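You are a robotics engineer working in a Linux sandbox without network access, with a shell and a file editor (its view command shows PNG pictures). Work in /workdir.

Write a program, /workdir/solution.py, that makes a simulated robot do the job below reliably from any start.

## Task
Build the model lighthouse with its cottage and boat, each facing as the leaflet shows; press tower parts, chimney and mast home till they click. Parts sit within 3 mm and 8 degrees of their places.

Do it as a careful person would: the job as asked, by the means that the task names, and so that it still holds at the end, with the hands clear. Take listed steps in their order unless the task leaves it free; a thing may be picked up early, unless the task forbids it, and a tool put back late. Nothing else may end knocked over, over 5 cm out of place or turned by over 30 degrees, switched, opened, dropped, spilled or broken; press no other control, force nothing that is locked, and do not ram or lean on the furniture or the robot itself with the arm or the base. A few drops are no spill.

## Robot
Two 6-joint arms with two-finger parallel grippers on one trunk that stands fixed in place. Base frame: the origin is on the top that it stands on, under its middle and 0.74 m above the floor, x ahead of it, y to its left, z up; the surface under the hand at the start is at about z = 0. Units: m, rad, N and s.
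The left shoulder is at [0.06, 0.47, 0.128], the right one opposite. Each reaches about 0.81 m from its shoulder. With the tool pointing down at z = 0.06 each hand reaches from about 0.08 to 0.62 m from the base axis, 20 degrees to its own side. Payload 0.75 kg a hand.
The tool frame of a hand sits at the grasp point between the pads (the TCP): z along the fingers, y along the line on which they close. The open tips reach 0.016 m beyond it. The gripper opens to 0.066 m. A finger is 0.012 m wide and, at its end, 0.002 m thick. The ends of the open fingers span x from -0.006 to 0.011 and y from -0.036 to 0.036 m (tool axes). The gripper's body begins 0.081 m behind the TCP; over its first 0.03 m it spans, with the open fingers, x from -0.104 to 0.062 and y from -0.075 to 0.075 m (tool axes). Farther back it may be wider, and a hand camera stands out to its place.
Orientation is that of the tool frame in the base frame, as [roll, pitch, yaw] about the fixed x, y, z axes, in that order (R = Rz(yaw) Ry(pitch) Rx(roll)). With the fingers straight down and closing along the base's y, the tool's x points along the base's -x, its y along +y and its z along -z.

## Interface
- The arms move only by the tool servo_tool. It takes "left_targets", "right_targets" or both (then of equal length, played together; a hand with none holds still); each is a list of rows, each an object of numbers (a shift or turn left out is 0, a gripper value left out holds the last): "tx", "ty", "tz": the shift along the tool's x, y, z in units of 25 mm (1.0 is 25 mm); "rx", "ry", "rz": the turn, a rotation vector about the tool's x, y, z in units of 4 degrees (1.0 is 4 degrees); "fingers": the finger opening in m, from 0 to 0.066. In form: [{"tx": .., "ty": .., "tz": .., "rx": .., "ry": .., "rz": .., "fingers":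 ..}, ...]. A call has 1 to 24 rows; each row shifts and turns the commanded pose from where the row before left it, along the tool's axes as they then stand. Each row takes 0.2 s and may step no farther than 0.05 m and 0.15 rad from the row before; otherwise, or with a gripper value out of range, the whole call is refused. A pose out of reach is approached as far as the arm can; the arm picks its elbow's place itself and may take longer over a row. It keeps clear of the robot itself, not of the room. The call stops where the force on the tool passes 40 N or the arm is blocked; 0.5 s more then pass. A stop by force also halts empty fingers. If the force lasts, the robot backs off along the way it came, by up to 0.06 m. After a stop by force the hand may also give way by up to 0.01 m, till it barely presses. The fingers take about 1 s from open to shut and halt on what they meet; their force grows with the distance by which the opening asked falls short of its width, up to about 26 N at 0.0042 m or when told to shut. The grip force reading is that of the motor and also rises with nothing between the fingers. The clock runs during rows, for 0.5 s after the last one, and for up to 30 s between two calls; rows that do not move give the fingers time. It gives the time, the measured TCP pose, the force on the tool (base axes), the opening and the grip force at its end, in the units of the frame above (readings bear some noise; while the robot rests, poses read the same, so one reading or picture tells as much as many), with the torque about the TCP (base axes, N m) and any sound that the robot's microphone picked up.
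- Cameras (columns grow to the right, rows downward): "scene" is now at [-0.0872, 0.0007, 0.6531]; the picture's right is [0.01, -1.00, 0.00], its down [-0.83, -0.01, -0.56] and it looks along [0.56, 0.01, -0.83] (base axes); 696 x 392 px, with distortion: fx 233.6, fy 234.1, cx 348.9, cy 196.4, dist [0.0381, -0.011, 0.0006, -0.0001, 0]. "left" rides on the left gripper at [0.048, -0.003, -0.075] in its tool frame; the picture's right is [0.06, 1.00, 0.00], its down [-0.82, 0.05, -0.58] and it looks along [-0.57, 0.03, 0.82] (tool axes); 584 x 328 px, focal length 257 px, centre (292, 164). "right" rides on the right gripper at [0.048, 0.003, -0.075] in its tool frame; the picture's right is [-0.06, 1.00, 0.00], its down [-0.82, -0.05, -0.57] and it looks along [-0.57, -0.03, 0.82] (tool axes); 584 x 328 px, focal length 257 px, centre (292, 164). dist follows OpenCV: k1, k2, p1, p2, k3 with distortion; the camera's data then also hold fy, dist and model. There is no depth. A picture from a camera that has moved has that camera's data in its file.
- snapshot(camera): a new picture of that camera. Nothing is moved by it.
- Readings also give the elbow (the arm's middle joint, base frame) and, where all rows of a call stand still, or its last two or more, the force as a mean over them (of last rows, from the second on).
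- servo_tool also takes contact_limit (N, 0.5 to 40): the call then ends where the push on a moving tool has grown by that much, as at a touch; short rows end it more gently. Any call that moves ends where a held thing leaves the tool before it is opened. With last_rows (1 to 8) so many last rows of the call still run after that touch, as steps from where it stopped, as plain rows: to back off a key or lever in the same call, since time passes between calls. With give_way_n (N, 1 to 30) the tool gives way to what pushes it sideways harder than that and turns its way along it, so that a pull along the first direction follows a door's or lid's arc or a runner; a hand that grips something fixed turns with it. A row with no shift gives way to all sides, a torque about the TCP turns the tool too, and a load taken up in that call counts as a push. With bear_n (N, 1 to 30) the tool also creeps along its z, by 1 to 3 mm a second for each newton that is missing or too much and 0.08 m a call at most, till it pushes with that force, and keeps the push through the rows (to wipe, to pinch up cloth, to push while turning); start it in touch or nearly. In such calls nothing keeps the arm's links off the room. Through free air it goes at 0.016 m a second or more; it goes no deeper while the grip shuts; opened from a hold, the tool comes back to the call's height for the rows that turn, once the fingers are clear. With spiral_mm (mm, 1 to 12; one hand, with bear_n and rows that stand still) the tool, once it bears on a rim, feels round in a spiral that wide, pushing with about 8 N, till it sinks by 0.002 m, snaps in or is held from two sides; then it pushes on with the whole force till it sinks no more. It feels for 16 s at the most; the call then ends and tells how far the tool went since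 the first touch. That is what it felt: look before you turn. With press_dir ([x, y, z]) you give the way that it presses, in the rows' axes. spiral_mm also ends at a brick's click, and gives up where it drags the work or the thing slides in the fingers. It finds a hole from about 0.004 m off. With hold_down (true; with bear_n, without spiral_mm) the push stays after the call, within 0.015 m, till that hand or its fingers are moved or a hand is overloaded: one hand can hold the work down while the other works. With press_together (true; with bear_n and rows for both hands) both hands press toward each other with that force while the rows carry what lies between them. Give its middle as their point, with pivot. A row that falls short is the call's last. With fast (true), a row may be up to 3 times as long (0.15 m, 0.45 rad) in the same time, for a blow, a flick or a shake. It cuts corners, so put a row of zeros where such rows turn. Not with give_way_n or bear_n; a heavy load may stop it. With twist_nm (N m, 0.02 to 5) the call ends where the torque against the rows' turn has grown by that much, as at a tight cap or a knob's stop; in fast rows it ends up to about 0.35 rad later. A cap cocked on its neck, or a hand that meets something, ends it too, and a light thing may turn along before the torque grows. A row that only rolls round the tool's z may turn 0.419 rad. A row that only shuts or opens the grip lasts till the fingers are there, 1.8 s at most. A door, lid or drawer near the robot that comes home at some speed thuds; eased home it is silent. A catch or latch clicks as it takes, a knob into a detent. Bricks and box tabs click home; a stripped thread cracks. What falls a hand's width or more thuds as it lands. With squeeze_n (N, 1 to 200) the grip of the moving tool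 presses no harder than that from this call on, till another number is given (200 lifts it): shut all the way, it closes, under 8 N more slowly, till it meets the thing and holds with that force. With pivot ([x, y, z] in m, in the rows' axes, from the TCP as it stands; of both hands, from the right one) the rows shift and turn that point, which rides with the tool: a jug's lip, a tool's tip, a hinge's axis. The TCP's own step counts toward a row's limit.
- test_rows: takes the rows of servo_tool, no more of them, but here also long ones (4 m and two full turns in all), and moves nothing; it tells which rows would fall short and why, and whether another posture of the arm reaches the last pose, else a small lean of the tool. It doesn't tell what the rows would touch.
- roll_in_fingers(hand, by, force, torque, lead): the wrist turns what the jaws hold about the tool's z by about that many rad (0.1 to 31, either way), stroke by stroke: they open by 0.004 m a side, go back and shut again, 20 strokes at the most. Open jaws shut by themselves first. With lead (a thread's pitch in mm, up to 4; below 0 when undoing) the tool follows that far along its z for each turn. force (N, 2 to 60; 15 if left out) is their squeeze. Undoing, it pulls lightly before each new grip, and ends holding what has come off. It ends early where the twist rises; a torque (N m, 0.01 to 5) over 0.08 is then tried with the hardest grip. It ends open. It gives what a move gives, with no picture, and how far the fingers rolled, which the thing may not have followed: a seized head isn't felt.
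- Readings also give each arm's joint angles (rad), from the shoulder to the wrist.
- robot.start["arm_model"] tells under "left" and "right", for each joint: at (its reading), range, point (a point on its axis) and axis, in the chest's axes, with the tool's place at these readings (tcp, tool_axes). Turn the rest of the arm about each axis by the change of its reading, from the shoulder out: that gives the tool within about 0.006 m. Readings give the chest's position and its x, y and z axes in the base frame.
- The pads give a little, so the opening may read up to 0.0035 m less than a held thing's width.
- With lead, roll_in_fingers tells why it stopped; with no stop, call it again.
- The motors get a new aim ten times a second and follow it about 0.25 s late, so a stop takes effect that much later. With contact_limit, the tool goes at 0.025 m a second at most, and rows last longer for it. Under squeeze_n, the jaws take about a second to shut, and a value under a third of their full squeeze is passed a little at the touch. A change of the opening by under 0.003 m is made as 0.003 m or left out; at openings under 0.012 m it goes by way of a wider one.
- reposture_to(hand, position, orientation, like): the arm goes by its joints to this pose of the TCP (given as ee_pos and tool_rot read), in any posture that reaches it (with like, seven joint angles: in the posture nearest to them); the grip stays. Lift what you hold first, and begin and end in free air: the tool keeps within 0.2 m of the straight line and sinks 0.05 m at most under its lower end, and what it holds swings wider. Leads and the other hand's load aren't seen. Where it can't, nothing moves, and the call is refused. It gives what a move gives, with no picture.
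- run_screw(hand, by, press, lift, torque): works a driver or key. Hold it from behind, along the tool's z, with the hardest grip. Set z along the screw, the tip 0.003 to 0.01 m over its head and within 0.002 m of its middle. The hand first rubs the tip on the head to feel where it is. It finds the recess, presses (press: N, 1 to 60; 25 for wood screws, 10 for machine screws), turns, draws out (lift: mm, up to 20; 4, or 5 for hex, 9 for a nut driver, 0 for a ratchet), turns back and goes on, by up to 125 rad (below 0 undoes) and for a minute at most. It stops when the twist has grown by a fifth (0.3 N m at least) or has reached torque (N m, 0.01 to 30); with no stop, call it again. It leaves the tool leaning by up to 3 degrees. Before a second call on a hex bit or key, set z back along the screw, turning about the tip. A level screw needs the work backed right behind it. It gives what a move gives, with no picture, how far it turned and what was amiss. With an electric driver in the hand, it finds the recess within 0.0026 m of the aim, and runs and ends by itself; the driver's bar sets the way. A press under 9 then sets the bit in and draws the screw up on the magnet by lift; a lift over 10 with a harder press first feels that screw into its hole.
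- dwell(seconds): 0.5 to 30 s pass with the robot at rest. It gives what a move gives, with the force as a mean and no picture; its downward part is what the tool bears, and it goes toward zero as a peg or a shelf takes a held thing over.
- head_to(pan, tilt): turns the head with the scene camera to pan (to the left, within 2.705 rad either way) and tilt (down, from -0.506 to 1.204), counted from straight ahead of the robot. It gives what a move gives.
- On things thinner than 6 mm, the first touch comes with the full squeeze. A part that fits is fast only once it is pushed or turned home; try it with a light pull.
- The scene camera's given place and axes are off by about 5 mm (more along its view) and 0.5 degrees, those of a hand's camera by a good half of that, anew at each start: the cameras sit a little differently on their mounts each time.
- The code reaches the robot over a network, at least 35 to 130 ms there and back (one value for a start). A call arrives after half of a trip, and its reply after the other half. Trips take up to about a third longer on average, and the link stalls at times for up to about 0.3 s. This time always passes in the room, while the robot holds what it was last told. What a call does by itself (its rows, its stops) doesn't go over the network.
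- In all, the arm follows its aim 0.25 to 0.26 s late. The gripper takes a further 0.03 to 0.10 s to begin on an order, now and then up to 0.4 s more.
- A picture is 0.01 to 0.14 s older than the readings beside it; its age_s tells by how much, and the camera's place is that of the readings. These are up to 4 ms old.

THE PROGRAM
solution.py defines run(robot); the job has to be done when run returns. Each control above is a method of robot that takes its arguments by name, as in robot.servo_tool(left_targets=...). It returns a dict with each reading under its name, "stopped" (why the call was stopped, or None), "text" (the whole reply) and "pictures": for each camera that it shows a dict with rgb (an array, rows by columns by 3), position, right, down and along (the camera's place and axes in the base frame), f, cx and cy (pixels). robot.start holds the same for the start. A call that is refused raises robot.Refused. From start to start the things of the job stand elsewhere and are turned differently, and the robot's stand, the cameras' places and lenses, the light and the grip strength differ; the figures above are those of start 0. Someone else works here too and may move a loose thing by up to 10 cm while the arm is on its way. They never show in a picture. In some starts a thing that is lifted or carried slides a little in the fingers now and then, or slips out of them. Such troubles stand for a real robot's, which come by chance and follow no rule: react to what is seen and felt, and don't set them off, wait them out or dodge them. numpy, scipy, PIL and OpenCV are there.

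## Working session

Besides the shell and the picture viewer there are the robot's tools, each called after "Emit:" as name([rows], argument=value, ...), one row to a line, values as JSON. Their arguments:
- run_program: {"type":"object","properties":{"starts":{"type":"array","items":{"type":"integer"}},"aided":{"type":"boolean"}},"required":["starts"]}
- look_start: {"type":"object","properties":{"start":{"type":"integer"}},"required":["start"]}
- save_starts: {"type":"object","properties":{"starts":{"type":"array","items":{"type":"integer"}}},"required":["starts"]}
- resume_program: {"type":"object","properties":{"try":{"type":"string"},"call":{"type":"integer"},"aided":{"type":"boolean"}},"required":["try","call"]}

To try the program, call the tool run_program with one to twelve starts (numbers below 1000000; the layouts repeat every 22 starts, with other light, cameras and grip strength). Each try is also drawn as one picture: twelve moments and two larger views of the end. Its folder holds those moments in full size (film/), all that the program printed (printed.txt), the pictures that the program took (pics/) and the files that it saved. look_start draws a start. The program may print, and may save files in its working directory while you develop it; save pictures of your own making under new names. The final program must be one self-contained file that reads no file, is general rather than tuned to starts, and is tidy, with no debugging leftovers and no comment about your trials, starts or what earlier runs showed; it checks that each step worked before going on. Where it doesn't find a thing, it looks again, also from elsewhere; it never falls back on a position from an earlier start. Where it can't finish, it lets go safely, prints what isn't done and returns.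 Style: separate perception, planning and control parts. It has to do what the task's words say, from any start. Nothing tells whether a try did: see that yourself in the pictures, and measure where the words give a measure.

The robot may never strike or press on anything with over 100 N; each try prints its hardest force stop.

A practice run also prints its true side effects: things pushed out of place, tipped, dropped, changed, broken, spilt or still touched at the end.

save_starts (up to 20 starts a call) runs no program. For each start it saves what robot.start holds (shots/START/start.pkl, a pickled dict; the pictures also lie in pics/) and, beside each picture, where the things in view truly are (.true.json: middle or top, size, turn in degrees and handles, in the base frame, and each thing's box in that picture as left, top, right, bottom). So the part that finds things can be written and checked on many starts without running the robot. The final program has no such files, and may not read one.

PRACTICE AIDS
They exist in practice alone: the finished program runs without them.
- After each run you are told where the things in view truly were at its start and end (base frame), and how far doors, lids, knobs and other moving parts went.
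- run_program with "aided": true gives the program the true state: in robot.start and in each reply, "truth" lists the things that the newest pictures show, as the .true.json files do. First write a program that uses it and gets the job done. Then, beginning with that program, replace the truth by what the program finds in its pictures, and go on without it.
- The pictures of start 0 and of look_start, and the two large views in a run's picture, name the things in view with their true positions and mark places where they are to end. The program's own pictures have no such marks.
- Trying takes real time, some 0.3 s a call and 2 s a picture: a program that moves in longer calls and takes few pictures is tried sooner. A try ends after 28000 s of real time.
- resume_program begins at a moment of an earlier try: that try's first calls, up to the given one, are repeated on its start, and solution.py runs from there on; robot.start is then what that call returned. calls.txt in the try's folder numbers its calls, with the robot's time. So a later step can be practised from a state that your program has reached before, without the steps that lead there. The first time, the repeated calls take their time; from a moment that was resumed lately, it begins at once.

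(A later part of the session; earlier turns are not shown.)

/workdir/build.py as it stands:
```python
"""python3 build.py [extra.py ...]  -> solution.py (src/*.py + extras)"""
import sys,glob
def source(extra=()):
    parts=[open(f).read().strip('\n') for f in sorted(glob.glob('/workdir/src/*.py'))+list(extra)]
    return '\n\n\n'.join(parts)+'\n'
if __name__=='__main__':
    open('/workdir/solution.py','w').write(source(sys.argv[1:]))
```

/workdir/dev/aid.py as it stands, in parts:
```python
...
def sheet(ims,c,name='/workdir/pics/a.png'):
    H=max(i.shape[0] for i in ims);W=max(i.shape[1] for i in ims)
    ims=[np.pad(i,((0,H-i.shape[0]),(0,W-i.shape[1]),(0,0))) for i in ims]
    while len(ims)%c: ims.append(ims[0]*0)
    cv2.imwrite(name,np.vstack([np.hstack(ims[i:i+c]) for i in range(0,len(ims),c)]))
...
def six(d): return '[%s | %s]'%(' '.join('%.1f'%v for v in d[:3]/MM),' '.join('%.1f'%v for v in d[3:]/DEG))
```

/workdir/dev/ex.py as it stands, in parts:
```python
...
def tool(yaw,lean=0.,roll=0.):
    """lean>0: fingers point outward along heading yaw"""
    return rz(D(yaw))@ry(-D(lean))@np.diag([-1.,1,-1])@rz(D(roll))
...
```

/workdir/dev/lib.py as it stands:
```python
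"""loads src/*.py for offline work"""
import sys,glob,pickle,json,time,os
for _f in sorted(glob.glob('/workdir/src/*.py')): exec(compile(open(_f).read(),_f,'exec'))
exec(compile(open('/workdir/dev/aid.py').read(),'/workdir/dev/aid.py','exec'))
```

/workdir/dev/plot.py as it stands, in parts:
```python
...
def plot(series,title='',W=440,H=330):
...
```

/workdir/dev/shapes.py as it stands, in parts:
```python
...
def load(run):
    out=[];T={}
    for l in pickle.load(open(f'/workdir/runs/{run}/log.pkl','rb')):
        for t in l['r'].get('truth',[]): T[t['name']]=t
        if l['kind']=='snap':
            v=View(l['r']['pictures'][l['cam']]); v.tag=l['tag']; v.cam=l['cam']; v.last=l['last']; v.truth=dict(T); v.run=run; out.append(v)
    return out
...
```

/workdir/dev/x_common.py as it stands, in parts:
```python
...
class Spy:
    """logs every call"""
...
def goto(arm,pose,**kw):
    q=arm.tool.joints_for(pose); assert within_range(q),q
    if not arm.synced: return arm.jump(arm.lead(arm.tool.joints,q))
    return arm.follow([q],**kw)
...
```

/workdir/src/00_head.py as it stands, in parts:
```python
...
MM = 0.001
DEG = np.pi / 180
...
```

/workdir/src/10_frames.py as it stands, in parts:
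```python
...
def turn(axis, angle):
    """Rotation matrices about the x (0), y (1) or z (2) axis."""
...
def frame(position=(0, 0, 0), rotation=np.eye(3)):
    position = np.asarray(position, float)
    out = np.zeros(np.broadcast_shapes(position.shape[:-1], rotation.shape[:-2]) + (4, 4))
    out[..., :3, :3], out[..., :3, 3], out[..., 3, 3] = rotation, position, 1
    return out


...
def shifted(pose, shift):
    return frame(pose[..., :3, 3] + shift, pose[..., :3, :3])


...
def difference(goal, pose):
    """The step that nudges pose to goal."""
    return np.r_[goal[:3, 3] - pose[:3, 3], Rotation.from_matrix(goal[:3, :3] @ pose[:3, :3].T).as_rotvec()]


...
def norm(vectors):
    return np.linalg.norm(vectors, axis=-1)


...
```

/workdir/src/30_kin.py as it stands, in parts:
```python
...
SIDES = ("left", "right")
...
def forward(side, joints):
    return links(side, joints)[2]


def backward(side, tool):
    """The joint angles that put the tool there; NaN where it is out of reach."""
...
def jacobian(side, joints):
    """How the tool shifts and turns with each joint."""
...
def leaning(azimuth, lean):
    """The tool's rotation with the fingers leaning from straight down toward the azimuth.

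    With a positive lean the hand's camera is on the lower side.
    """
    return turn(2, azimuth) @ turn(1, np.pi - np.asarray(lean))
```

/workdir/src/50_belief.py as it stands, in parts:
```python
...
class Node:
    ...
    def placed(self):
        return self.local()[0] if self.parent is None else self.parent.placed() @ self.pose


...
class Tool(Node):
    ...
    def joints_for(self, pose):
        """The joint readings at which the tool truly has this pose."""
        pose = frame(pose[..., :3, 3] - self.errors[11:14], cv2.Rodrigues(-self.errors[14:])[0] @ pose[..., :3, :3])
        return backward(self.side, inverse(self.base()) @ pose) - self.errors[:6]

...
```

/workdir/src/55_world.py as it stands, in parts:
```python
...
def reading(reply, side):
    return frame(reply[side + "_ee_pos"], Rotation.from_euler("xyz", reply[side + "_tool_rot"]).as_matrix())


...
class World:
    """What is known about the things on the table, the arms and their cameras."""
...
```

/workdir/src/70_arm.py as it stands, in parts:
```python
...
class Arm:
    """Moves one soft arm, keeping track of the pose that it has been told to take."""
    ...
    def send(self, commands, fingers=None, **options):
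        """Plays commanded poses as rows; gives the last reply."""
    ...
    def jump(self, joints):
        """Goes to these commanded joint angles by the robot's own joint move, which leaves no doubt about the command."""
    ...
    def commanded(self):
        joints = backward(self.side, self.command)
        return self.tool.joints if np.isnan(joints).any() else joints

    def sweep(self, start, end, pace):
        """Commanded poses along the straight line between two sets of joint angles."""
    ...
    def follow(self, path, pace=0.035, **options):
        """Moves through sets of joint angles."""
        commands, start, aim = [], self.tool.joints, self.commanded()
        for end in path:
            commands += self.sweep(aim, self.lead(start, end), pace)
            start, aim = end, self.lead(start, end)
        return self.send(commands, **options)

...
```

View /workdir/pics/a.png

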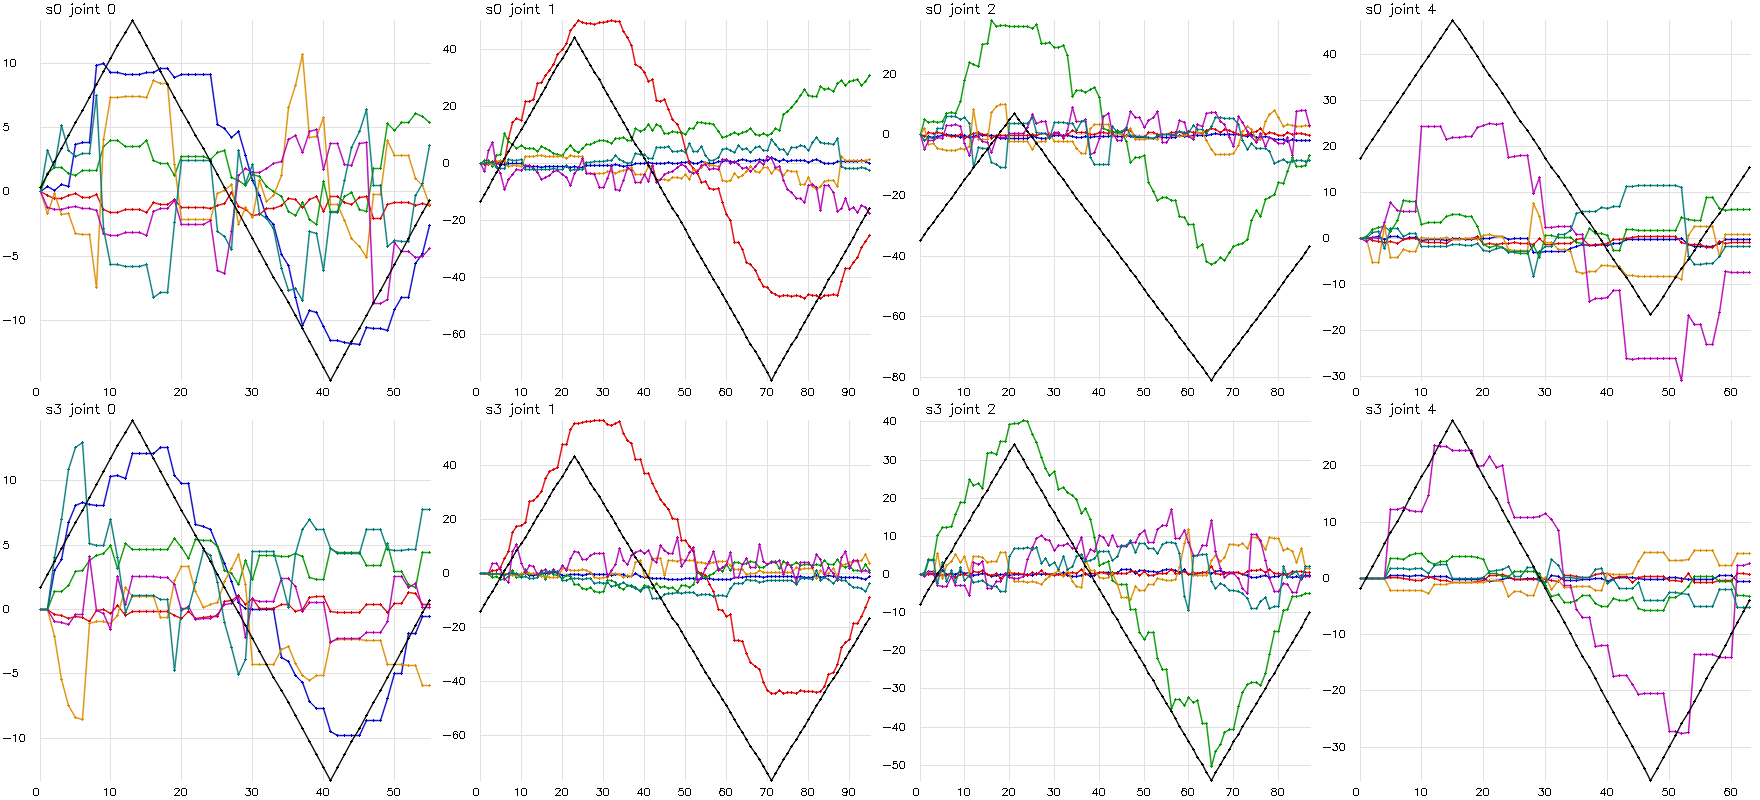

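```bash
cd /workdir/dev; python3 - <<'E'
from lib import *
out=pickle.load(open(f'../runs/013_start0/out.pkl','rb'))
for j,rng in((1,range(62,96)),(4,range(0,30))):
    o=[x for x in out if x[0]==j]
    for i in rng:
        _,c,q,F=o[i]; print(i,np.round((c-q)*1e3).astype(int),six(difference(forward('right',q),forward('right',c))),F)
E
sed -n '150,153p' ../runs/013_start0/calls.txt | cut -c1-300
```

```text
62 [  0 -26 -21   4   1  -4] [-2.5 -2.6 -23.7 | -1.8 1.9 -0.1] [11.    9.4  -0.5  -0.23  0.09  0.02]
63 [ -1 -28 -21   5   2  -6] [-2.3 -2.2 -24.6 | -1.9 2.0 -0.2] [ 7.7   7.8  -2.5  -0.03 -0.07 -0.01]
64 [ -1 -28 -21   4   3  -5] [-2.4 -2.0 -24.8 | -1.8 1.9 -0.1] [ 7.3   7.8  -2.1   0.05 -0.16  0.01]
65 [ -1 -26 -22   3   3  -5] [-2.5 -2.0 -23.8 | -1.7 1.9 -0.2] [10.4   9.1  -0.9  -0.23  0.13  0.  ]
66 [  0 -28 -23   1   4  -4] [-2.4 -1.9 -25.1 | -1.7 2.0 -0.1] [ 8.    6.8  -2.8  -0.02 -0.09  0.01]
67 [ -1 -28 -21   3   2  -5] [-2.3 -1.7 -24.9 | -1.8 2.0 -0.2] [ 6.8   6.3  -3.5   0.16 -0.24  0.  ]
68 [ -1 -28 -20   3   0  -6] [-2.5 -1.7 -24.5 | -1.8 2.0 -0.2] [11.2   9.9  -0.9  -0.2   0.13  0.02]
69 [ -1 -28 -21   1   2  -4] [-2.4 -1.7 -24.6 | -1.7 2.1 -0.1] [ 9.6   8.7  -2.   -0.08 -0.03  0.03]
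70 [ -1 -30 -20   1  -1  -4] [-2.6 -1.8 -26.0 | -1.9 2.3 -0.1] [ 5.1   5.3  -4.5   0.12 -0.27  0.06]
71 [ -2 -31 -21   4   0  -8] [-2.7 -1.6 -26.6 | -1.9 2.3 -0.3] [ 7.6   6.2  -1.8  -0.13  0.01  0.01]
72 [ -1 -27 -23   2   2  -7] [-2.7 -1.7 -25.0 | -1.7 2.1 -0.2] [ 9.4   8.4  -0.9  -0.26  0.13  0.03]
73 [ -1 -24 -22   2   2  -5] [-2.4 -2.1 -22.9 | -1.7 1.9 -0.2] [11.8   9.9   0.3  -0.06  0.23  0.  ]
74 [ -1 -22 -28   4   7  -5] [-2.8 -2.3 -23.5 | -1.7 1.8 -0.1] [12.5  11.    1.5  -0.13  0.27 -0.04]
75 [ -1 -19 -29   2  10  -3] [-2.7 -2.3 -22.0 | -1.5 1.6 -0.1] [ 8.4   7.9   0.1  -0.14  0.23  0.01]
76 [ -1 -17 -30   3  11  -6] [-3.0 -2.3 -20.8 | -1.3 1.5 -0.2] [ 8.8   9.    2.   -0.22  0.1   0.01]
77 [ -1 -15 -32   3  14  -5] [-3.1 -2.5 -20.1 | -1.2 1.4 -0.2] [ 7.9   8.7   1.2  -0.29  0.14 -0.02]
78 [ -1 -12 -34   7  13  -6] [-3.2 -3.4 -19.3 | -1.4 1.2 -0.2] [8.6  6.8  0.9  0.01 0.07 0.01]
79 [ -1  -9 -36   7  15  -6] [-3.3 -3.7 -18.1 | -1.3 1.1 -0.2] [ 9.1   7.2   1.3  -0.11  0.23 -0.02]
80 [  0  -7 -34   5   9  -4] [-3.7 -4.1 -17.2 | -1.3 1.3 -0.2] [-3.   -2.1  -2.    0.21 -0.17  0.03]
81 [ -1  -5 -34   8   9  -7] [-3.8 -4.2 -15.6 | -1.3 1.1 -0.2] [-0.7  -0.3  -2.6   0.05 -0.13 -0.01]
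82 [ -1  -2 -34   9  10  -9] [-3.8 -4.2 -14.0 | -1.2 1.0 -0.3] [ 2.7   2.7   1.5  -0.24  0.18  0.04]
83 [ -1   2 -37   8  18  -7] [-3.4 -4.0 -12.3 | -0.8 0.6 -0.2] [ 4.3   3.2   2.7  -0.2   0.18  0.01]
84 [  0   3 -36   6   9  -7] [-4.2 -4.9 -12.1 | -1.0 1.0 -0.3] [-7.3  -6.3  -1.9   0.23 -0.15  0.03]
85 [  0   6 -37   6   9  -7] [-4.3 -5.1 -10.6 | -0.9 0.9 -0.3] [-3.8  -3.9   1.   -0.03  0.13 -0.02]
86 [  0   8 -36   6  12  -7] [-3.9 -4.7 -8.8 | -0.7 0.6 -0.3] [-0.3  -1.5   2.8  -0.15  0.25  0.01]
87 [  0  10 -38   8  18  -9] [-3.7 -4.4 -7.6 | -0.5 0.3 -0.3] [ 0.7   0.4   4.3  -0.15  0.26 -0.02]
88 [ -1   8 -39  -3  17   1] [-5.0 -3.5 -9.4 | -0.5 0.7 0.1] [-5.   -5.    0.5   0.1  -0.26 -0.02]
89 [ -1   6 -38  -1  13   2] [-5.0 -3.7 -10.1 | -0.7 0.8 0.1] [-4.4  -5.2   1.6  -0.01  0.08  0.  ]
90 [ -1   8 -39  -1  17   2] [-4.8 -3.6 -9.1 | -0.5 0.6 0.1] [-3.9  -3.5   0.6   0.05 -0.06 -0.02]
91 [ -1   9 -39  -1  16   2] [-5.0 -3.7 -8.9 | -0.5 0.6 0.1] [-5.   -4.6   0.3   0.11 -0.15 -0.03]
92 [ -1  10 -40  -1  19   2] [-4.8 -3.6 -8.3 | -0.4 0.5 0.1] [-4.3  -2.7   1.4   0.   -0.03 -0.01]
93 [ -1   9 -38  -1  16   1] [-4.9 -3.4 -8.4 | -0.5 0.6 0.1] [-4.3  -2.8   1.2   0.    0.    0.02]
94 [ -1   9 -39  -1  17   2] [-4.9 -3.7 -8.7 | -0.5 0.6 0.1] [-3.4  -3.3   1.2  -0.01  0.02  0.02]
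95 [  0   9 -41  -2  19   3] [-4.9 -4.0 -9.0 | -0.5 0.6 0.1] [-3.5  -3.4   2.2  -0.07 -0.03  0.01]
0 [  0 -16 -35  -1  18   2] [-4.2 -3.2 -21.1 | -1.3 1.4 0.1] [ 9.7   8.3   0.9  -0.2   0.12  0.  ]
1 [  0 -16 -35  -1  20   2] [-3.9 -3.0 -21.1 | -1.2 1.3 0.1] [ 9.5   8.5   0.7  -0.27  0.21  0.  ]
2 [ -1 -16 -37   5  21   1] [-3.7 -3.5 -21.3 | -1.4 1.1 0.1] [ 5.9   4.2  -2.1   0.25 -0.17  0.03]
3 [ -1 -15 -37   5  23   0] [-3.5 -3.3 -21.1 | -1.3 1.1 0.1] [ 8.4   7.8  -1.3   0.09 -0.09 -0.03]
4 [  0 -15 -37  -3  22   4] [-4.3 -2.9 -21.1 | -1.1 1.3 0.2] [ 5.7   6.1  -2.4   0.17 -0.28 -0.01]
5 [ -1 -15 -36   4  20   0] [-4.0 -3.5 -21.2 | -1.3 1.2 0.1] [ 8.5   7.1  -1.    0.14 -0.07 -0.04]
6 [ -1 -15 -39   3  23   0] [-4.0 -3.4 -21.4 | -1.3 1.2 0.1] [10.1   8.6   0.3  -0.06  0.12 -0.03]
7 [  0 -16 -43   2  26   1] [-4.4 -4.0 -23.4 | -1.4 1.3 0.1] [ 7.9   8.7  -1.8  -0.12  0.06 -0.02]
8 [ -1 -16 -43   2  28   1] [-4.3 -3.6 -23.2 | -1.3 1.2 0.1] [ 6.5   6.   -1.7   0.01 -0.17  0.05]
9 [ -1 -16 -43   2  30   1] [-4.0 -3.4 -22.9 | -1.2 1.1 0.1] [ 6.8   5.4  -2.4   0.01 -0.14 -0.01]
10 [  0 -15 -38  -1  13   4] [-5.2 -4.4 -22.3 | -1.6 1.7 0.2] [-1.6  -2.1  -3.9   0.16 -0.29 -0.03]
11 [  0 -15 -38  -1  15   3] [-5.1 -4.2 -22.1 | -1.5 1.6 0.2] [ 0.8   0.5  -2.4  -0.02 -0.1   0.01]
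12 [  0 -15 -38  -1  17   3] [-4.8 -4.0 -21.9 | -1.4 1.5 0.2] [ 0.2   0.8  -3.2  -0.04 -0.12  0.  ]
13 [  0 -15 -38  -1  19   3] [-4.6 -3.7 -21.7 | -1.3 1.4 0.2] [ 7.2   7.    0.5  -0.18  0.07  0.01]
14 [  0 -15 -39  -1  24   4] [-4.1 -3.4 -21.5 | -1.2 1.2 0.2] [ 9.5   8.8   0.   -0.22  0.17  0.01]
15 [  0 -16 -40   0  26   3] [-4.2 -3.2 -22.1 | -1.2 1.2 0.2] [10.    8.5  -0.5  -0.14  0.1  -0.02]
16 [  0 -16 -40   0  24   3] [-4.4 -3.4 -22.3 | -1.3 1.3 0.2] [10.3   9.4   0.6  -0.1   0.09  0.08]
17 [  0 -16 -39  -1  21   3] [-4.6 -3.6 -22.5 | -1.3 1.4 0.2] [ 4.1   3.9  -3.2   0.03 -0.1   0.  ]
18 [  0 -16 -39  -1  19   3] [-4.8 -3.9 -22.7 | -1.4 1.5 0.2] [ 3.8   2.6  -2.4   0.1  -0.12  0.03]
19 [ -1 -16 -37   0  15   3] [-5.0 -3.9 -22.4 | -1.5 1.6 0.2] [-1.7  -2.4  -3.9   0.17 -0.25  0.  ]
20 [ -1 -15 -33  -1  13   4] [-4.6 -3.4 -20.2 | -1.4 1.5 0.2] [-3.3  -4.3  -4.8   0.14 -0.28  0.02]
21 [  0 -15 -33  -1  10   5] [-4.8 -3.7 -20.3 | -1.4 1.6 0.2] [-4.6  -2.8  -5.    0.12 -0.25  0.03]
22 [ -1 -15 -33  -1   9   4] [-5.3 -3.8 -20.6 | -1.5 1.6 0.2] [ 1.3   2.3  -2.   -0.15  0.05 -0.01]
23 [ -1 -15 -33  -1   6   4] [-5.5 -3.9 -20.8 | -1.6 1.7 0.2] [-2.5  -1.4  -2.7  -0.08  0.02  0.04]
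24 [  0 -15 -32   2  12   5] [-4.2 -3.7 -20.0 | -1.5 1.3 0.3] [ 6.5   4.8  -0.1  -0.11  0.27 -0.01]
25 [ -1 -15 -32   2  10   5] [-4.4 -3.9 -20.2 | -1.6 1.4 0.3] [ 4.9   5.6   0.2  -0.18  0.25 -0.01]
26 [ -1 -15 -31   2   7   5] [-4.7 -4.1 -20.3 | -1.7 1.5 0.3] [-0.5  -1.7  -3.1   0.1  -0.12  0.02]
27 [ -1 -15 -31   2   5   5] [-4.9 -4.3 -20.5 | -1.7 1.6 0.3] [ 1.3   2.1  -2.2   0.04 -0.09 -0.02]
28 [  3 -15 -33  -8  12  10] [-4.2 -4.1 -20.4 | -1.2 1.7 0.2] [ 6.7   6.3  -0.7  -0.14  0.17 -0.02]
29 [  3 -16 -31  -5   6   5] [-4.1 -4.7 -20.6 | -1.4 1.8 0.0] [ 3.8   2.7  -2.7   0.1  -0.03  0.01]
150 121.1 s servo_tool
151 121.9 s servo_tool
152 122.7 s servo_tool
153 123.5 s servo_tool
```

```bash
cd /workdir/dev; python3 - <<'E'
from lib import *; from plot import plot
ims=[]
for s in (0,3):
    out=pickle.load(open(f'../runs/013_start{s}/out.pkl','rb'))
    J=np.array([o[0] for o in out]); c=np.array([o[1] for o in out]); q=np.array([o[2] for o in out]); tau=np.array([jacobian('right',o[2]).T@o[3] for o in out])
    for j in (0,1,2,4):
        ims.append(plot([((c-q)[J==k,j]*1e3,tau[J==k,j],0) for k in range(5)],f's{s} tau{j} vs lag',H=400))
sheet(ims,4)
E
```

```text
(no output)
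```

View /workdir/pics/a.png

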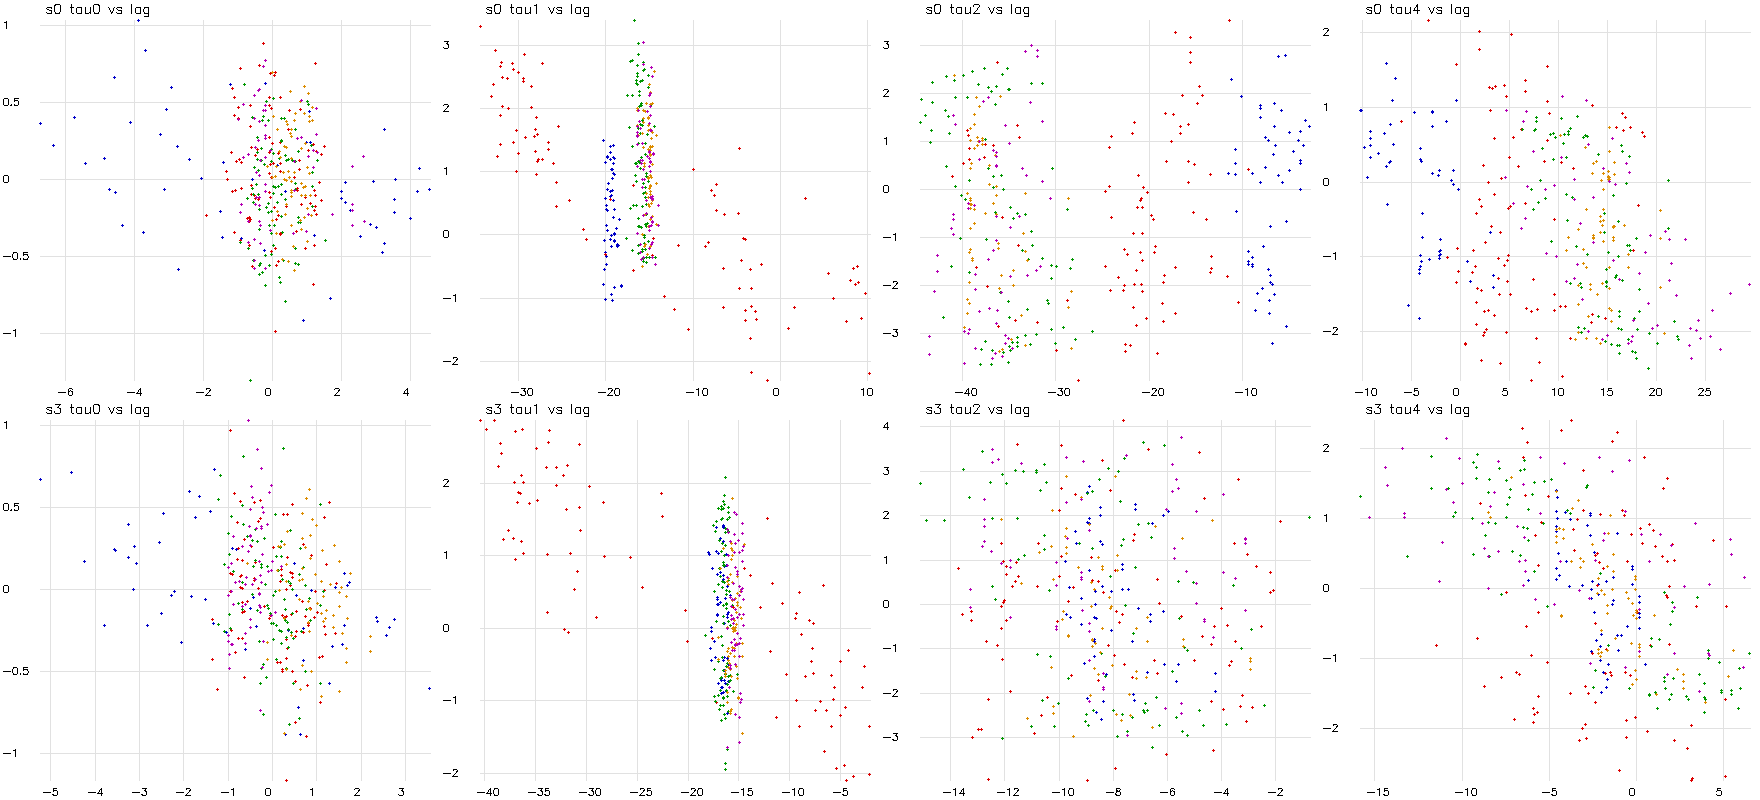

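```bash
cd /workdir/dev; python3 - <<'E'
from lib import *
s,log=pickle.load(open('/workdir/runs/012_start0/log.pkl','rb'))
D=[];P=[]
for i,(n,kw,r) in enumerate(log):
    if n!='servo_tool': continue
    a=np.delete(r['right_joint angles'],2); b=backward('right',reading(r,'right')); D.append(a-b); P.append(difference(forward('right',a),reading(r,'right')))
    if 111<i<128: print(i,a,np.round(b,4),r['right_elbow'])
print(np.mean(D,0)*1e3,np.std(D,0)*1e3,six(np.mean(P,0)),np.std(P,0)*1e3)
for i,(n,kw,r) in enumerate(log[20:40]):
    if n=='servo_tool': print(r['left_joint angles'],r['left_ee_pos'],r['left_tool_rot'],r['left_contact_force'])
E
```

```text
112 [ 0.775  0.473  1.4   -0.147  0.63   0.063] [ 0.775  0.473  1.4   -0.149  0.629  0.067] [0.1949, -0.3373, 0.368]
113 [ 0.775  0.473  1.4   -0.147  0.63   0.063] [ 0.774  0.472  1.401 -0.144  0.629  0.062] [0.1959, -0.3369, 0.368]
114 [ 0.775  0.473  1.401 -0.147  0.625  0.065] [ 0.775  0.473  1.4   -0.149  0.625  0.067] [0.1959, -0.3369, 0.368]
115 [ 0.775  0.473  1.405 -0.148  0.613  0.068] [ 0.774  0.472  1.407 -0.148  0.611  0.068] [0.195, -0.337, 0.368]
116 [ 0.775  0.473  1.407 -0.152  0.607  0.072] [ 0.775  0.473  1.408 -0.151  0.607  0.073] [0.195, -0.337, 0.368]
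117 [ 0.775  0.469  1.414 -0.154  0.599  0.075] [ 0.775  0.47   1.414 -0.153  0.597  0.075] [0.1952, -0.3379, 0.3679]
118 [ 0.775  0.469  1.415 -0.155  0.592  0.077] [ 0.775  0.469  1.418 -0.154  0.59   0.077] [0.1949, -0.3381, 0.3689]
119 [ 0.775  0.469  1.419 -0.157  0.583  0.08 ] [ 0.775  0.469  1.421 -0.156  0.58   0.08 ] [0.1949, -0.3381, 0.3689]
120 [ 0.775  0.469  1.422 -0.157  0.574  0.08 ] [ 0.775  0.469  1.423 -0.156  0.575  0.081] [0.1949, -0.3381, 0.3689]
121 [ 0.775  0.468  1.426 -0.159  0.571  0.084] [ 0.775  0.468  1.426 -0.161  0.569  0.087] [0.1949, -0.3381, 0.3689]
122 [ 0.775  0.468  1.426 -0.162  0.564  0.089] [ 0.775  0.468  1.427 -0.16   0.563  0.089] [0.1949, -0.3381, 0.3689]
123 [ 0.775  0.468  1.426 -0.161  0.564  0.089] [ 0.775  0.468  1.427 -0.16   0.563  0.089] [0.1949, -0.3381, 0.3689]
124 [ 0.775  0.468  1.426 -0.162  0.564  0.089] [ 0.775  0.468  1.429 -0.161  0.56   0.089] [0.1949, -0.3381, 0.3689]
125 [ 0.775  0.466  1.433 -0.164  0.555  0.093] [ 0.775  0.466  1.433 -0.163  0.553  0.092] [0.1938, -0.3381, 0.3692]
126 [ 0.775  0.466  1.436 -0.164  0.55   0.094] [ 0.776  0.465  1.437 -0.165  0.548  0.096] [0.194, -0.3389, 0.369]
127 [ 0.775  0.464  1.44  -0.166  0.543  0.098] [ 0.776  0.464  1.44  -0.166  0.543  0.097] [0.194, -0.3391, 0.3701]
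[-0.034  0.158 -0.632 -0.277  1.261 -0.422] [0.606 0.694 1.083 1.443 1.234 1.669] [0.0 -0.1 0.0 | -0.1 0.0 0.0] [0.23  0.268 0.402 0.933 0.997 1.   ]
[0.271, -0.463, 0.0, 1.861, 0.14, 1.222, -0.272] [0.3555, 0.3607, 0.3033] [-3.141, 0.539, 2.613] [6.1, -2.4, 6.0]
[0.271, -0.463, 0.0, 1.861, 0.14, 1.222, -0.272] [0.3555, 0.3607, 0.3033] [-3.141, 0.539, 2.613] [7.0, -2.1, 5.4]
[0.271, -0.463, 0.0, 1.861, 0.14, 1.222, -0.272] [0.3555, 0.3607, 0.3033] [-3.141, 0.539, 2.613] [6.6, -2.8, 4.4]
[0.271, -0.463, 0.0, 1.861, 0.14, 1.222, -0.272] [0.3555, 0.3607, 0.3033] [-3.141, 0.539, 2.613] [7.0, -3.3, 5.2]
[0.271, -0.463, 0.0, 1.861, 0.14, 1.222, -0.272] [0.3555, 0.3607, 0.3032] [-3.141, 0.539, 2.613] [7.0, -3.1, 5.5]
[0.271, -0.463, 0.0, 1.861, 0.14, 1.222, -0.272] [0.3555, 0.3607, 0.3032] [-3.141, 0.539, 2.613] [7.3, -2.2, 4.8]
[0.271, -0.463, 0.0, 1.861, 0.14, 1.222, -0.272] [0.3555, 0.3607, 0.3032] [-3.141, 0.539, 2.613] [6.1, -1.2, 5.7]
[0.271, -0.463, 0.0, 1.861, 0.14, 1.222, -0.272] [0.3555, 0.3607, 0.3032] [-3.141, 0.539, 2.613] [6.3, -2.2, 5.0]
[0.271, -0.463, 0.0, 1.861, 0.14, 1.222, -0.272] [0.3555, 0.3607, 0.3032] [-3.141, 0.539, 2.613] [6.5, -2.4, 6.1]
[0.271, -0.463, 0.0, 1.861, 0.14, 1.222, -0.272] [0.3555, 0.3607, 0.3032] [-3.141, 0.539, 2.613] [5.9, -2.4, 5.5]
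[0.271, -0.463, 0.0, 1.861, 0.14, 1.222, -0.272] [0.3555, 0.3607, 0.3032] [-3.141, 0.539, 2.613] [6.0, -2.2, 5.4]
[0.271, -0.463, 0.0, 1.861, 0.14, 1.222, -0.272] [0.3555, 0.3607, 0.3032] [-3.141, 0.539, 2.613] [6.7, -2.4, 5.9]
[0.271, -0.463, 0.0, 1.861, 0.14, 1.222, -0.272] [0.3555, 0.3607, 0.3032] [-3.141, 0.539, 2.613] [5.8, -2.2, 5.6]
[0.271, -0.463, 0.0, 1.861, 0.14, 1.222, -0.272] [0.3555, 0.3607, 0.3032] [-3.141, 0.539, 2.613] [5.3, -2.5, 4.1]
[0.271, -0.463, 0.0, 1.861, 0.14, 1.222, -0.272] [0.3555, 0.3607, 0.3032] [-3.141, 0.539, 2.613] [5.9, -2.5, 6.1]
[0.271, -0.463, 0.0, 1.861, 0.14, 1.222, -0.272] [0.3555, 0.3607, 0.3032] [-3.141, 0.539, 2.613] [6.3, -2.6, 4.2]
[0.271, -0.463, 0.0, 1.861, 0.14, 1.222, -0.272] [0.3555, 0.3607, 0.3032] [-3.141, 0.539, 2.613] [6.3, -2.6, 5.1]
```

```bash
cd /workdir && cat > dev/x3.py <<'E'
def run(robot):
    robot=Spy(robot); w=World(robot.start); A={s:Arm(robot,w,s) for s in SIDES}; rng=np.random.default_rng(1)
    out=[]
    for side,poses in (('right',[((.5,-.08,.14),42,32),((.5,-.08,.27),42,48),((.52,-.25,.13),20,25)]),('left',[((.56,.05,.14),-40,38),((.55,.25,.13),-20,30)])):
        s=1 if side=='right' else -1; R=A[side]
        goto(A['left' if s>0 else 'right'],frame([.4,.38*s,.3],leaning(-20*s*DEG,35*DEG)))
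        for p,az,lean in poses:
            for rep in range(3):
                for v,(gain,slant) in enumerate(((1,0),(.6,0),(1,1),(.6,1))):
                    P=frame(p+rng.normal(size=3)*.003,leaning(az*DEG,lean*DEG)); q=R.tool.joints_for(P)
                    d=(q-R.tool.joints_for(shifted(P,[0,0,.003])))
                    if slant: d=np.array([.0015,.005,np.sign(d[2])*max(abs(d[2]),.003),d[3],np.sign(d[4])*max(abs(d[4]),.003),d[5]])
                    R.jump(R.tool.joints_for(shifted(P,[rng.normal()*.02,rng.normal()*.02,.07])))
                    R.follow([q-7*d],pace=.012); goal=q-7*d; E=[]
                    for k in range(8):
                        nxt=q-(6-k)*d if k<7 else R.tool.joints_for(shifted(P,[0,0,-.003]))
                        c=R.commanded()+nxt-goal+(gain if k else 1)*(goal-R.tool.joints); goal=nxt
                        R.send(R.sweep(R.commanded(),c,.004)); e=difference(R.tool.placed(),forward(side,goal)); B=turn(2,az*DEG).T; E.append(np.r_[B@e[:3]/MM,B@e[3:]/DEG])
                    out.append((side,p,v,np.array(E)))
    pickle.dump(out,open('out.pkl','wb'))
E
python3 build.py dev/x_common.py dev/x3.py
```

```text
(no output)
```

Emit:
run_program(starts=[3], aided=true)

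```text
start 3: the program crashed; ended at 365 s after 362 calls; force stops 0; side effects: none; picture: runs/014_start3/film.png
truly, at the start (base frame, m): model island middle [0.517, -0.013, 0.02], turned 86.0 degrees; model beacon middle [0.638, -0.317, 0.02], turned 88.0 degrees; model cottage middle [0.394, 0.067, 0.018], turned -92.0 degrees; cottage roof middle [0.468, 0.298, 0.023], turned 129.0 degrees; model fishing boat middle [0.548, 0.359, 0.018], turned -2.0 degrees; wheelhouse middle [0.656, 0.313, 0.014], turned -127.0 degrees; tower foot middle [0.446, -0.238, 0.028], turned 73.0 degrees; wide red tower ring middle [0.535, -0.396, 0.026], turned 88.0 degrees; wide white tower ring middle [0.636, -0.239, 0.026], turned 88.0 degrees; narrow red tower ring middle [0.533, -0.311, 0.026], turned 88.0 degrees; narrow white tower ring middle [0.636, -0.395, 0.026], turned 88.0 degrees; tower gallery middle [0.435, -0.393, 0.015], turned 88.0 degrees; lantern glass middle [0.438, -0.313, 0.023], turned 88.0 degrees; lantern dome middle [0.541, -0.231, 0.024], turned 88.0 degrees; model chimney middle [0.431, 0.216, 0.011], turned 116.0 degrees; model mast middle [0.639, 0.215, 0.036], turned 89.0 degrees
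truly, at the end (base frame, m): model island middle [0.517, -0.013, 0.02], turned 86.0 degrees; model beacon middle [0.638, -0.317, 0.02], turned 88.0 degrees; model cottage middle [0.394, 0.067, 0.018], turned -92.0 degrees; cottage roof middle [0.468, 0.298, 0.023], turned 129.0 degrees; model fishing boat middle [0.548, 0.359, 0.018], turned -2.0 degrees; wheelhouse middle [0.656, 0.313, 0.014], turned -127.0 degrees; tower foot middle [0.446, -0.238, 0.028], turned 73.0 degrees; wide red tower ring middle [0.535, -0.396, 0.026], turned 88.0 degrees; wide white tower ring middle [0.636, -0.239, 0.026], turned 88.0 degrees; narrow red tower ring middle [0.533, -0.311, 0.026], turned 88.0 degrees; narrow white tower ring middle [0.636, -0.395, 0.026], turned 88.0 degrees; tower gallery middle [0.435, -0.393, 0.015], turned 88.0 degrees; lantern glass middle [0.438, -0.313, 0.023], turned 88.0 degrees; lantern dome middle [0.541, -0.231, 0.024], turned 88.0 degrees; model chimney middle [0.431, 0.216, 0.011], turned 116.0 degrees; model mast middle [0.639, 0.215, 0.036], turned 89.0 degrees
  r = _umath_linalg.det(a, signature=signature)
Traceback (most recent call last):
  File "solution.py", line 1069, in run
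    R.jump(R.tool.joints_for(shifted(P,[rng.normal()*.02,rng.normal()*.02,.07])))
    ~~~~~~^^^^^^^^^^^^^^^^^^^^^^^^^^^^^^^^^^^^^^^^^^^^^^^^^^^^^^^^^^^^^^^^^^^^^^^
  File "solution.py", line 928, in jump
    orientation=Rotation.from_matrix(pose[:3, :3]).as_euler("xyz").tolist()))
                ~~~~~~~~~~~~~~~~~~~~^^^^^^^^^^^^^^
  File "scipy/spatial/transform/_rotation.pyx", line 1159, in scipy.spatial.transform._rotation.Rotation.from_matrix
numpy.linalg.LinAlgError: SVD did not converge
```

```bash
cd /workdir/dev; python3 - <<'E'
from lib import *
out=pickle.load(open(f'../runs/014_start3/out.pkl','rb'))
for v in range(4):
    E=np.array([o[3] for o in out if o[2]==v]); r=np.sqrt((E**2).mean(0))
    print('variant',v); print(r.T[:3].round(2),'ang',r[-1,3:].round(2),'max lat',norm(E[:,-2:,:2]).max(0).round(1))
for o in out[:4]+out[36:40]: print(o[:3],o[3][:,0].round(1),o[3][:,1].round(1))
E
```

```text
Traceback (most recent call last):
  File "<stdin>", line 2, in <module>
FileNotFoundError: [Errno 2] No such file or directory: '../runs/014_start3/out.pkl'
```

```bash
cd /workdir && sed -i "s/((.5,-.08,.27),42,48)/((.48,-.1,.25),42,52)/; s/((.52,-.25,.13),20,25)/((.5,-.25,.13),20,30)/; s/((.56,.05,.14),-40,38),((.55,.25,.13),-20,30)/((.54,.05,.14),-40,48),((.52,.25,.13),-20,36)/" dev/x3.py && sed -i "s/                    out.append((side,p,v,np.array(E)))/                    out.append((side,p,v,np.array(E))); pickle.dump(out,open('out.pkl','wb'))/" dev/x3.py && python3 build.py dev/x_common.py dev/x3.py && cd dev && python3 - <<'E'
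from lib import *
for side,poses in (('right',[((.5,-.08,.14),42,32),((.48,-.1,.25),42,52),((.5,-.25,.13),20,30)]),('left',[((.54,.05,.14),-40,48),((.52,.25,.13),-20,36)])):
    for p,az,lean in poses:
        P=frame(p,leaning(az*DEG,lean*DEG)); print(backward(side,P),backward(side,shifted(P,[.03,.03*(1 if side=='right' else -1),.07])))
E
sed -i 's/rng.normal()\*.02,rng.normal()\*.02/rng.uniform(-.02,.015),rng.uniform(-.015,.015)/' x3.py; cd ..; python3 build.py dev/x_common.py dev/x3.py
```

```text
[ 0.724  0.467  1.305  0.007  0.812 -0.013] [ 0.729  0.647  0.764  0.003  1.173 -0.005]
[ 0.718  0.156  1.556  0.024  0.522 -0.03 ] [ 0.724  0.311  1.1    0.009  0.823 -0.012]
[ 0.493  0.184  1.759 -0.114  0.683  0.213] [ 0.521  0.262  1.407 -0.105  0.958  0.21 ]
[ 0.725  0.524  1.332 -0.046  0.448  0.06 ] [ 0.73   0.666  0.849 -0.033  0.789  0.045]
[ 0.475  0.199  1.779 -0.143  0.544  0.225] [ 0.505  0.267  1.438 -0.125  0.818  0.212]
```

Emit:
run_program(starts=[3], aided=true)

```text
start 3: the program ran to its end; ended at 589 s after 602 calls; force stops 0; side effects: none; picture: runs/015_start3/film.png
truly, at the start (base frame, m): model island middle [0.517, -0.013, 0.02], turned 86.0 degrees; model beacon middle [0.638, -0.317, 0.02], turned 88.0 degrees; model cottage middle [0.394, 0.067, 0.018], turned -92.0 degrees; cottage roof middle [0.468, 0.298, 0.023], turned 129.0 degrees; model fishing boat middle [0.548, 0.359, 0.018], turned -2.0 degrees; wheelhouse middle [0.656, 0.313, 0.014], turned -127.0 degrees; tower foot middle [0.446, -0.238, 0.028], turned 73.0 degrees; wide red tower ring middle [0.535, -0.396, 0.026], turned 88.0 degrees; wide white tower ring middle [0.636, -0.239, 0.026], turned 88.0 degrees; narrow red tower ring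 middle [0.533, -0.311, 0.026], turned 88.0 degrees; narrow white tower ring middle [0.636, -0.395, 0.026], turned 88.0 degrees; tower gallery middle [0.435, -0.393, 0.015], turned 88.0 degrees; lantern glass middle [0.438, -0.313, 0.023], turned 88.0 degrees; lantern dome middle [0.541, -0.231, 0.024], turned 88.0 degrees; model chimney middle [0.431, 0.216, 0.011], turned 116.0 degrees; model mast middle [0.639, 0.215, 0.036], turned 89.0 degrees
truly, at the end (base frame, m): model island middle [0.517, -0.013, 0.02], turned 86.0 degrees; model beacon middle [0.638, -0.317, 0.02], turned 88.0 degrees; model cottage middle [0.394, 0.067, 0.018], turned -92.0 degrees; cottage roof middle [0.468, 0.298, 0.023], turned 129.0 degrees; model fishing boat middle [0.548, 0.359, 0.018], turned -2.0 degrees; wheelhouse middle [0.656, 0.313, 0.014], turned -127.0 degrees; tower foot middle [0.446, -0.238, 0.028], turned 73.0 degrees; wide red tower ring middle [0.535, -0.396, 0.026], turned 88.0 degrees; wide white tower ring middle [0.636, -0.239, 0.026], turned 88.0 degrees; narrow red tower ring middle [0.533, -0.311, 0.026], turned 88.0 degrees; narrow white tower ring middle [0.636, -0.395, 0.026], turned 88.0 degrees; tower gallery middle [0.435, -0.393, 0.015], turned 88.0 degrees; lantern glass middle [0.438, -0.313, 0.023], turned 88.0 degrees; lantern dome middle [0.541, -0.231, 0.024], turned 88.0 degrees; model chimney middle [0.431, 0.216, 0.011], turned 116.0 degrees; model mast middle [0.639, 0.215, 0.036], turned 89.0 degrees
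```

```bash
cd /workdir/dev; python3 - <<'E'
from lib import *
out=pickle.load(open(sorted(glob.glob('../runs/*_start3/out.pkl'))[-1],'rb'))
print(len(out))
for v in range(4):
    E=np.array([o[3] for o in out if o[2]==v]); r=np.sqrt((E**2).mean(0))
    print('variant',v); print(r.T[:3].round(2),'ang',r[-1,3:].round(2),'max lat',norm(E[:,-2:,:2]).max(0).round(1))
for o in out[:4]+out[36:40]: print(o[:3],o[3][:,0].round(1),o[3][:,1].round(1))
E
```

```text
60
variant 0
[[1.37 0.66 0.64 0.96 0.4  0.46 0.42 0.61]
 [1.03 0.87 1.06 1.03 0.77 0.79 0.71 0.76]
 [3.44 3.73 4.03 4.68 2.18 0.61 0.97 0.79]] ang [0.17 0.2  0.23] max lat [1.3 2. ]
variant 1
[[1.58 0.74 0.96 0.99 0.64 0.5  0.59 0.39]
 [1.16 1.09 1.12 0.93 0.82 0.91 0.79 0.83]
 [4.3  3.61 4.89 4.69 3.43 1.25 1.06 0.73]] ang [0.15 0.15 0.18] max lat [1.7 1.5]
variant 2
[[1.46 0.86 1.27 1.13 0.51 0.65 0.74 0.71]
 [1.8  1.25 0.95 0.81 0.67 0.79 0.96 1.18]
 [3.95 4.72 5.48 2.44 1.03 1.46 0.84 1.39]] ang [0.14 0.27 0.17] max lat [2.5 2.5]
variant 3
[[1.73 1.04 0.91 0.86 0.72 0.44 0.58 0.5 ]
 [1.53 1.44 0.91 0.62 0.97 0.56 0.53 0.59]
 [3.92 5.67 5.84 3.86 1.82 1.1  1.44 0.77]] ang [0.15 0.17 0.1 ] max lat [1.2 1.5]
('right', (0.5, -0.08, 0.14), 0) [-1.7 -0.6  1.1  0.2 -0.4  0.2  0.   0.2] [-0.1  1.5 -0.2 -0.1 -0.1  0.8 -0.2 -0.2]
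('right', (0.5, -0.08, 0.14), 1) [-1.7 -1.   2.   1.6 -0.5 -0.   0.2 -0.3] [ 0.6  1.   1.6  0.7 -0.4  0.  -0.9 -1.2]
('right', (0.5, -0.08, 0.14), 2) [-0.7 -0.  -1.2 -1.8 -0.5  0.6  1.8  0.9] [-0.4 -0.1 -0.8  0.7 -0.  -0.9 -0.   0.7]
('right', (0.5, -0.08, 0.14), 3) [-0.6  0.3 -0.3 -0.1  0.2  0.  -0.9  1.1] [-1.1 -1.2 -1.4  0.1  0.1 -0.3  0.6  0.5]
('left', (0.54, 0.05, 0.14), 0) [-2.  -0.6  0.1  1.4 -0.2  0.   0.   1.2] [ 1.1  0.4  1.2 -0.   1.  -0.8 -0.6 -0.6]
('left', (0.54, 0.05, 0.14), 1) [-1.6 -1.7  0.4  2.5  1.8  0.3  0.8  0.4] [-0.5 -1.6 -1.9 -0.9 -1.  -0.5 -0.2 -0.1]
('left', (0.54, 0.05, 0.14), 2) [-0.1 -0.3 -1.   1.1  0.5  0.5  0.1 -0.2] [ 1.   2.2  0.3  0.4 -1.7 -0.4  2.5  0. ]
('left', (0.54, 0.05, 0.14), 3) [ 0.4  0.7 -0.2  0.2  0.4  0.9  0.9 -0.1] [ 1.9  2.5  1.5  0.9 -0.  -0.4 -0.6 -0.8]
```

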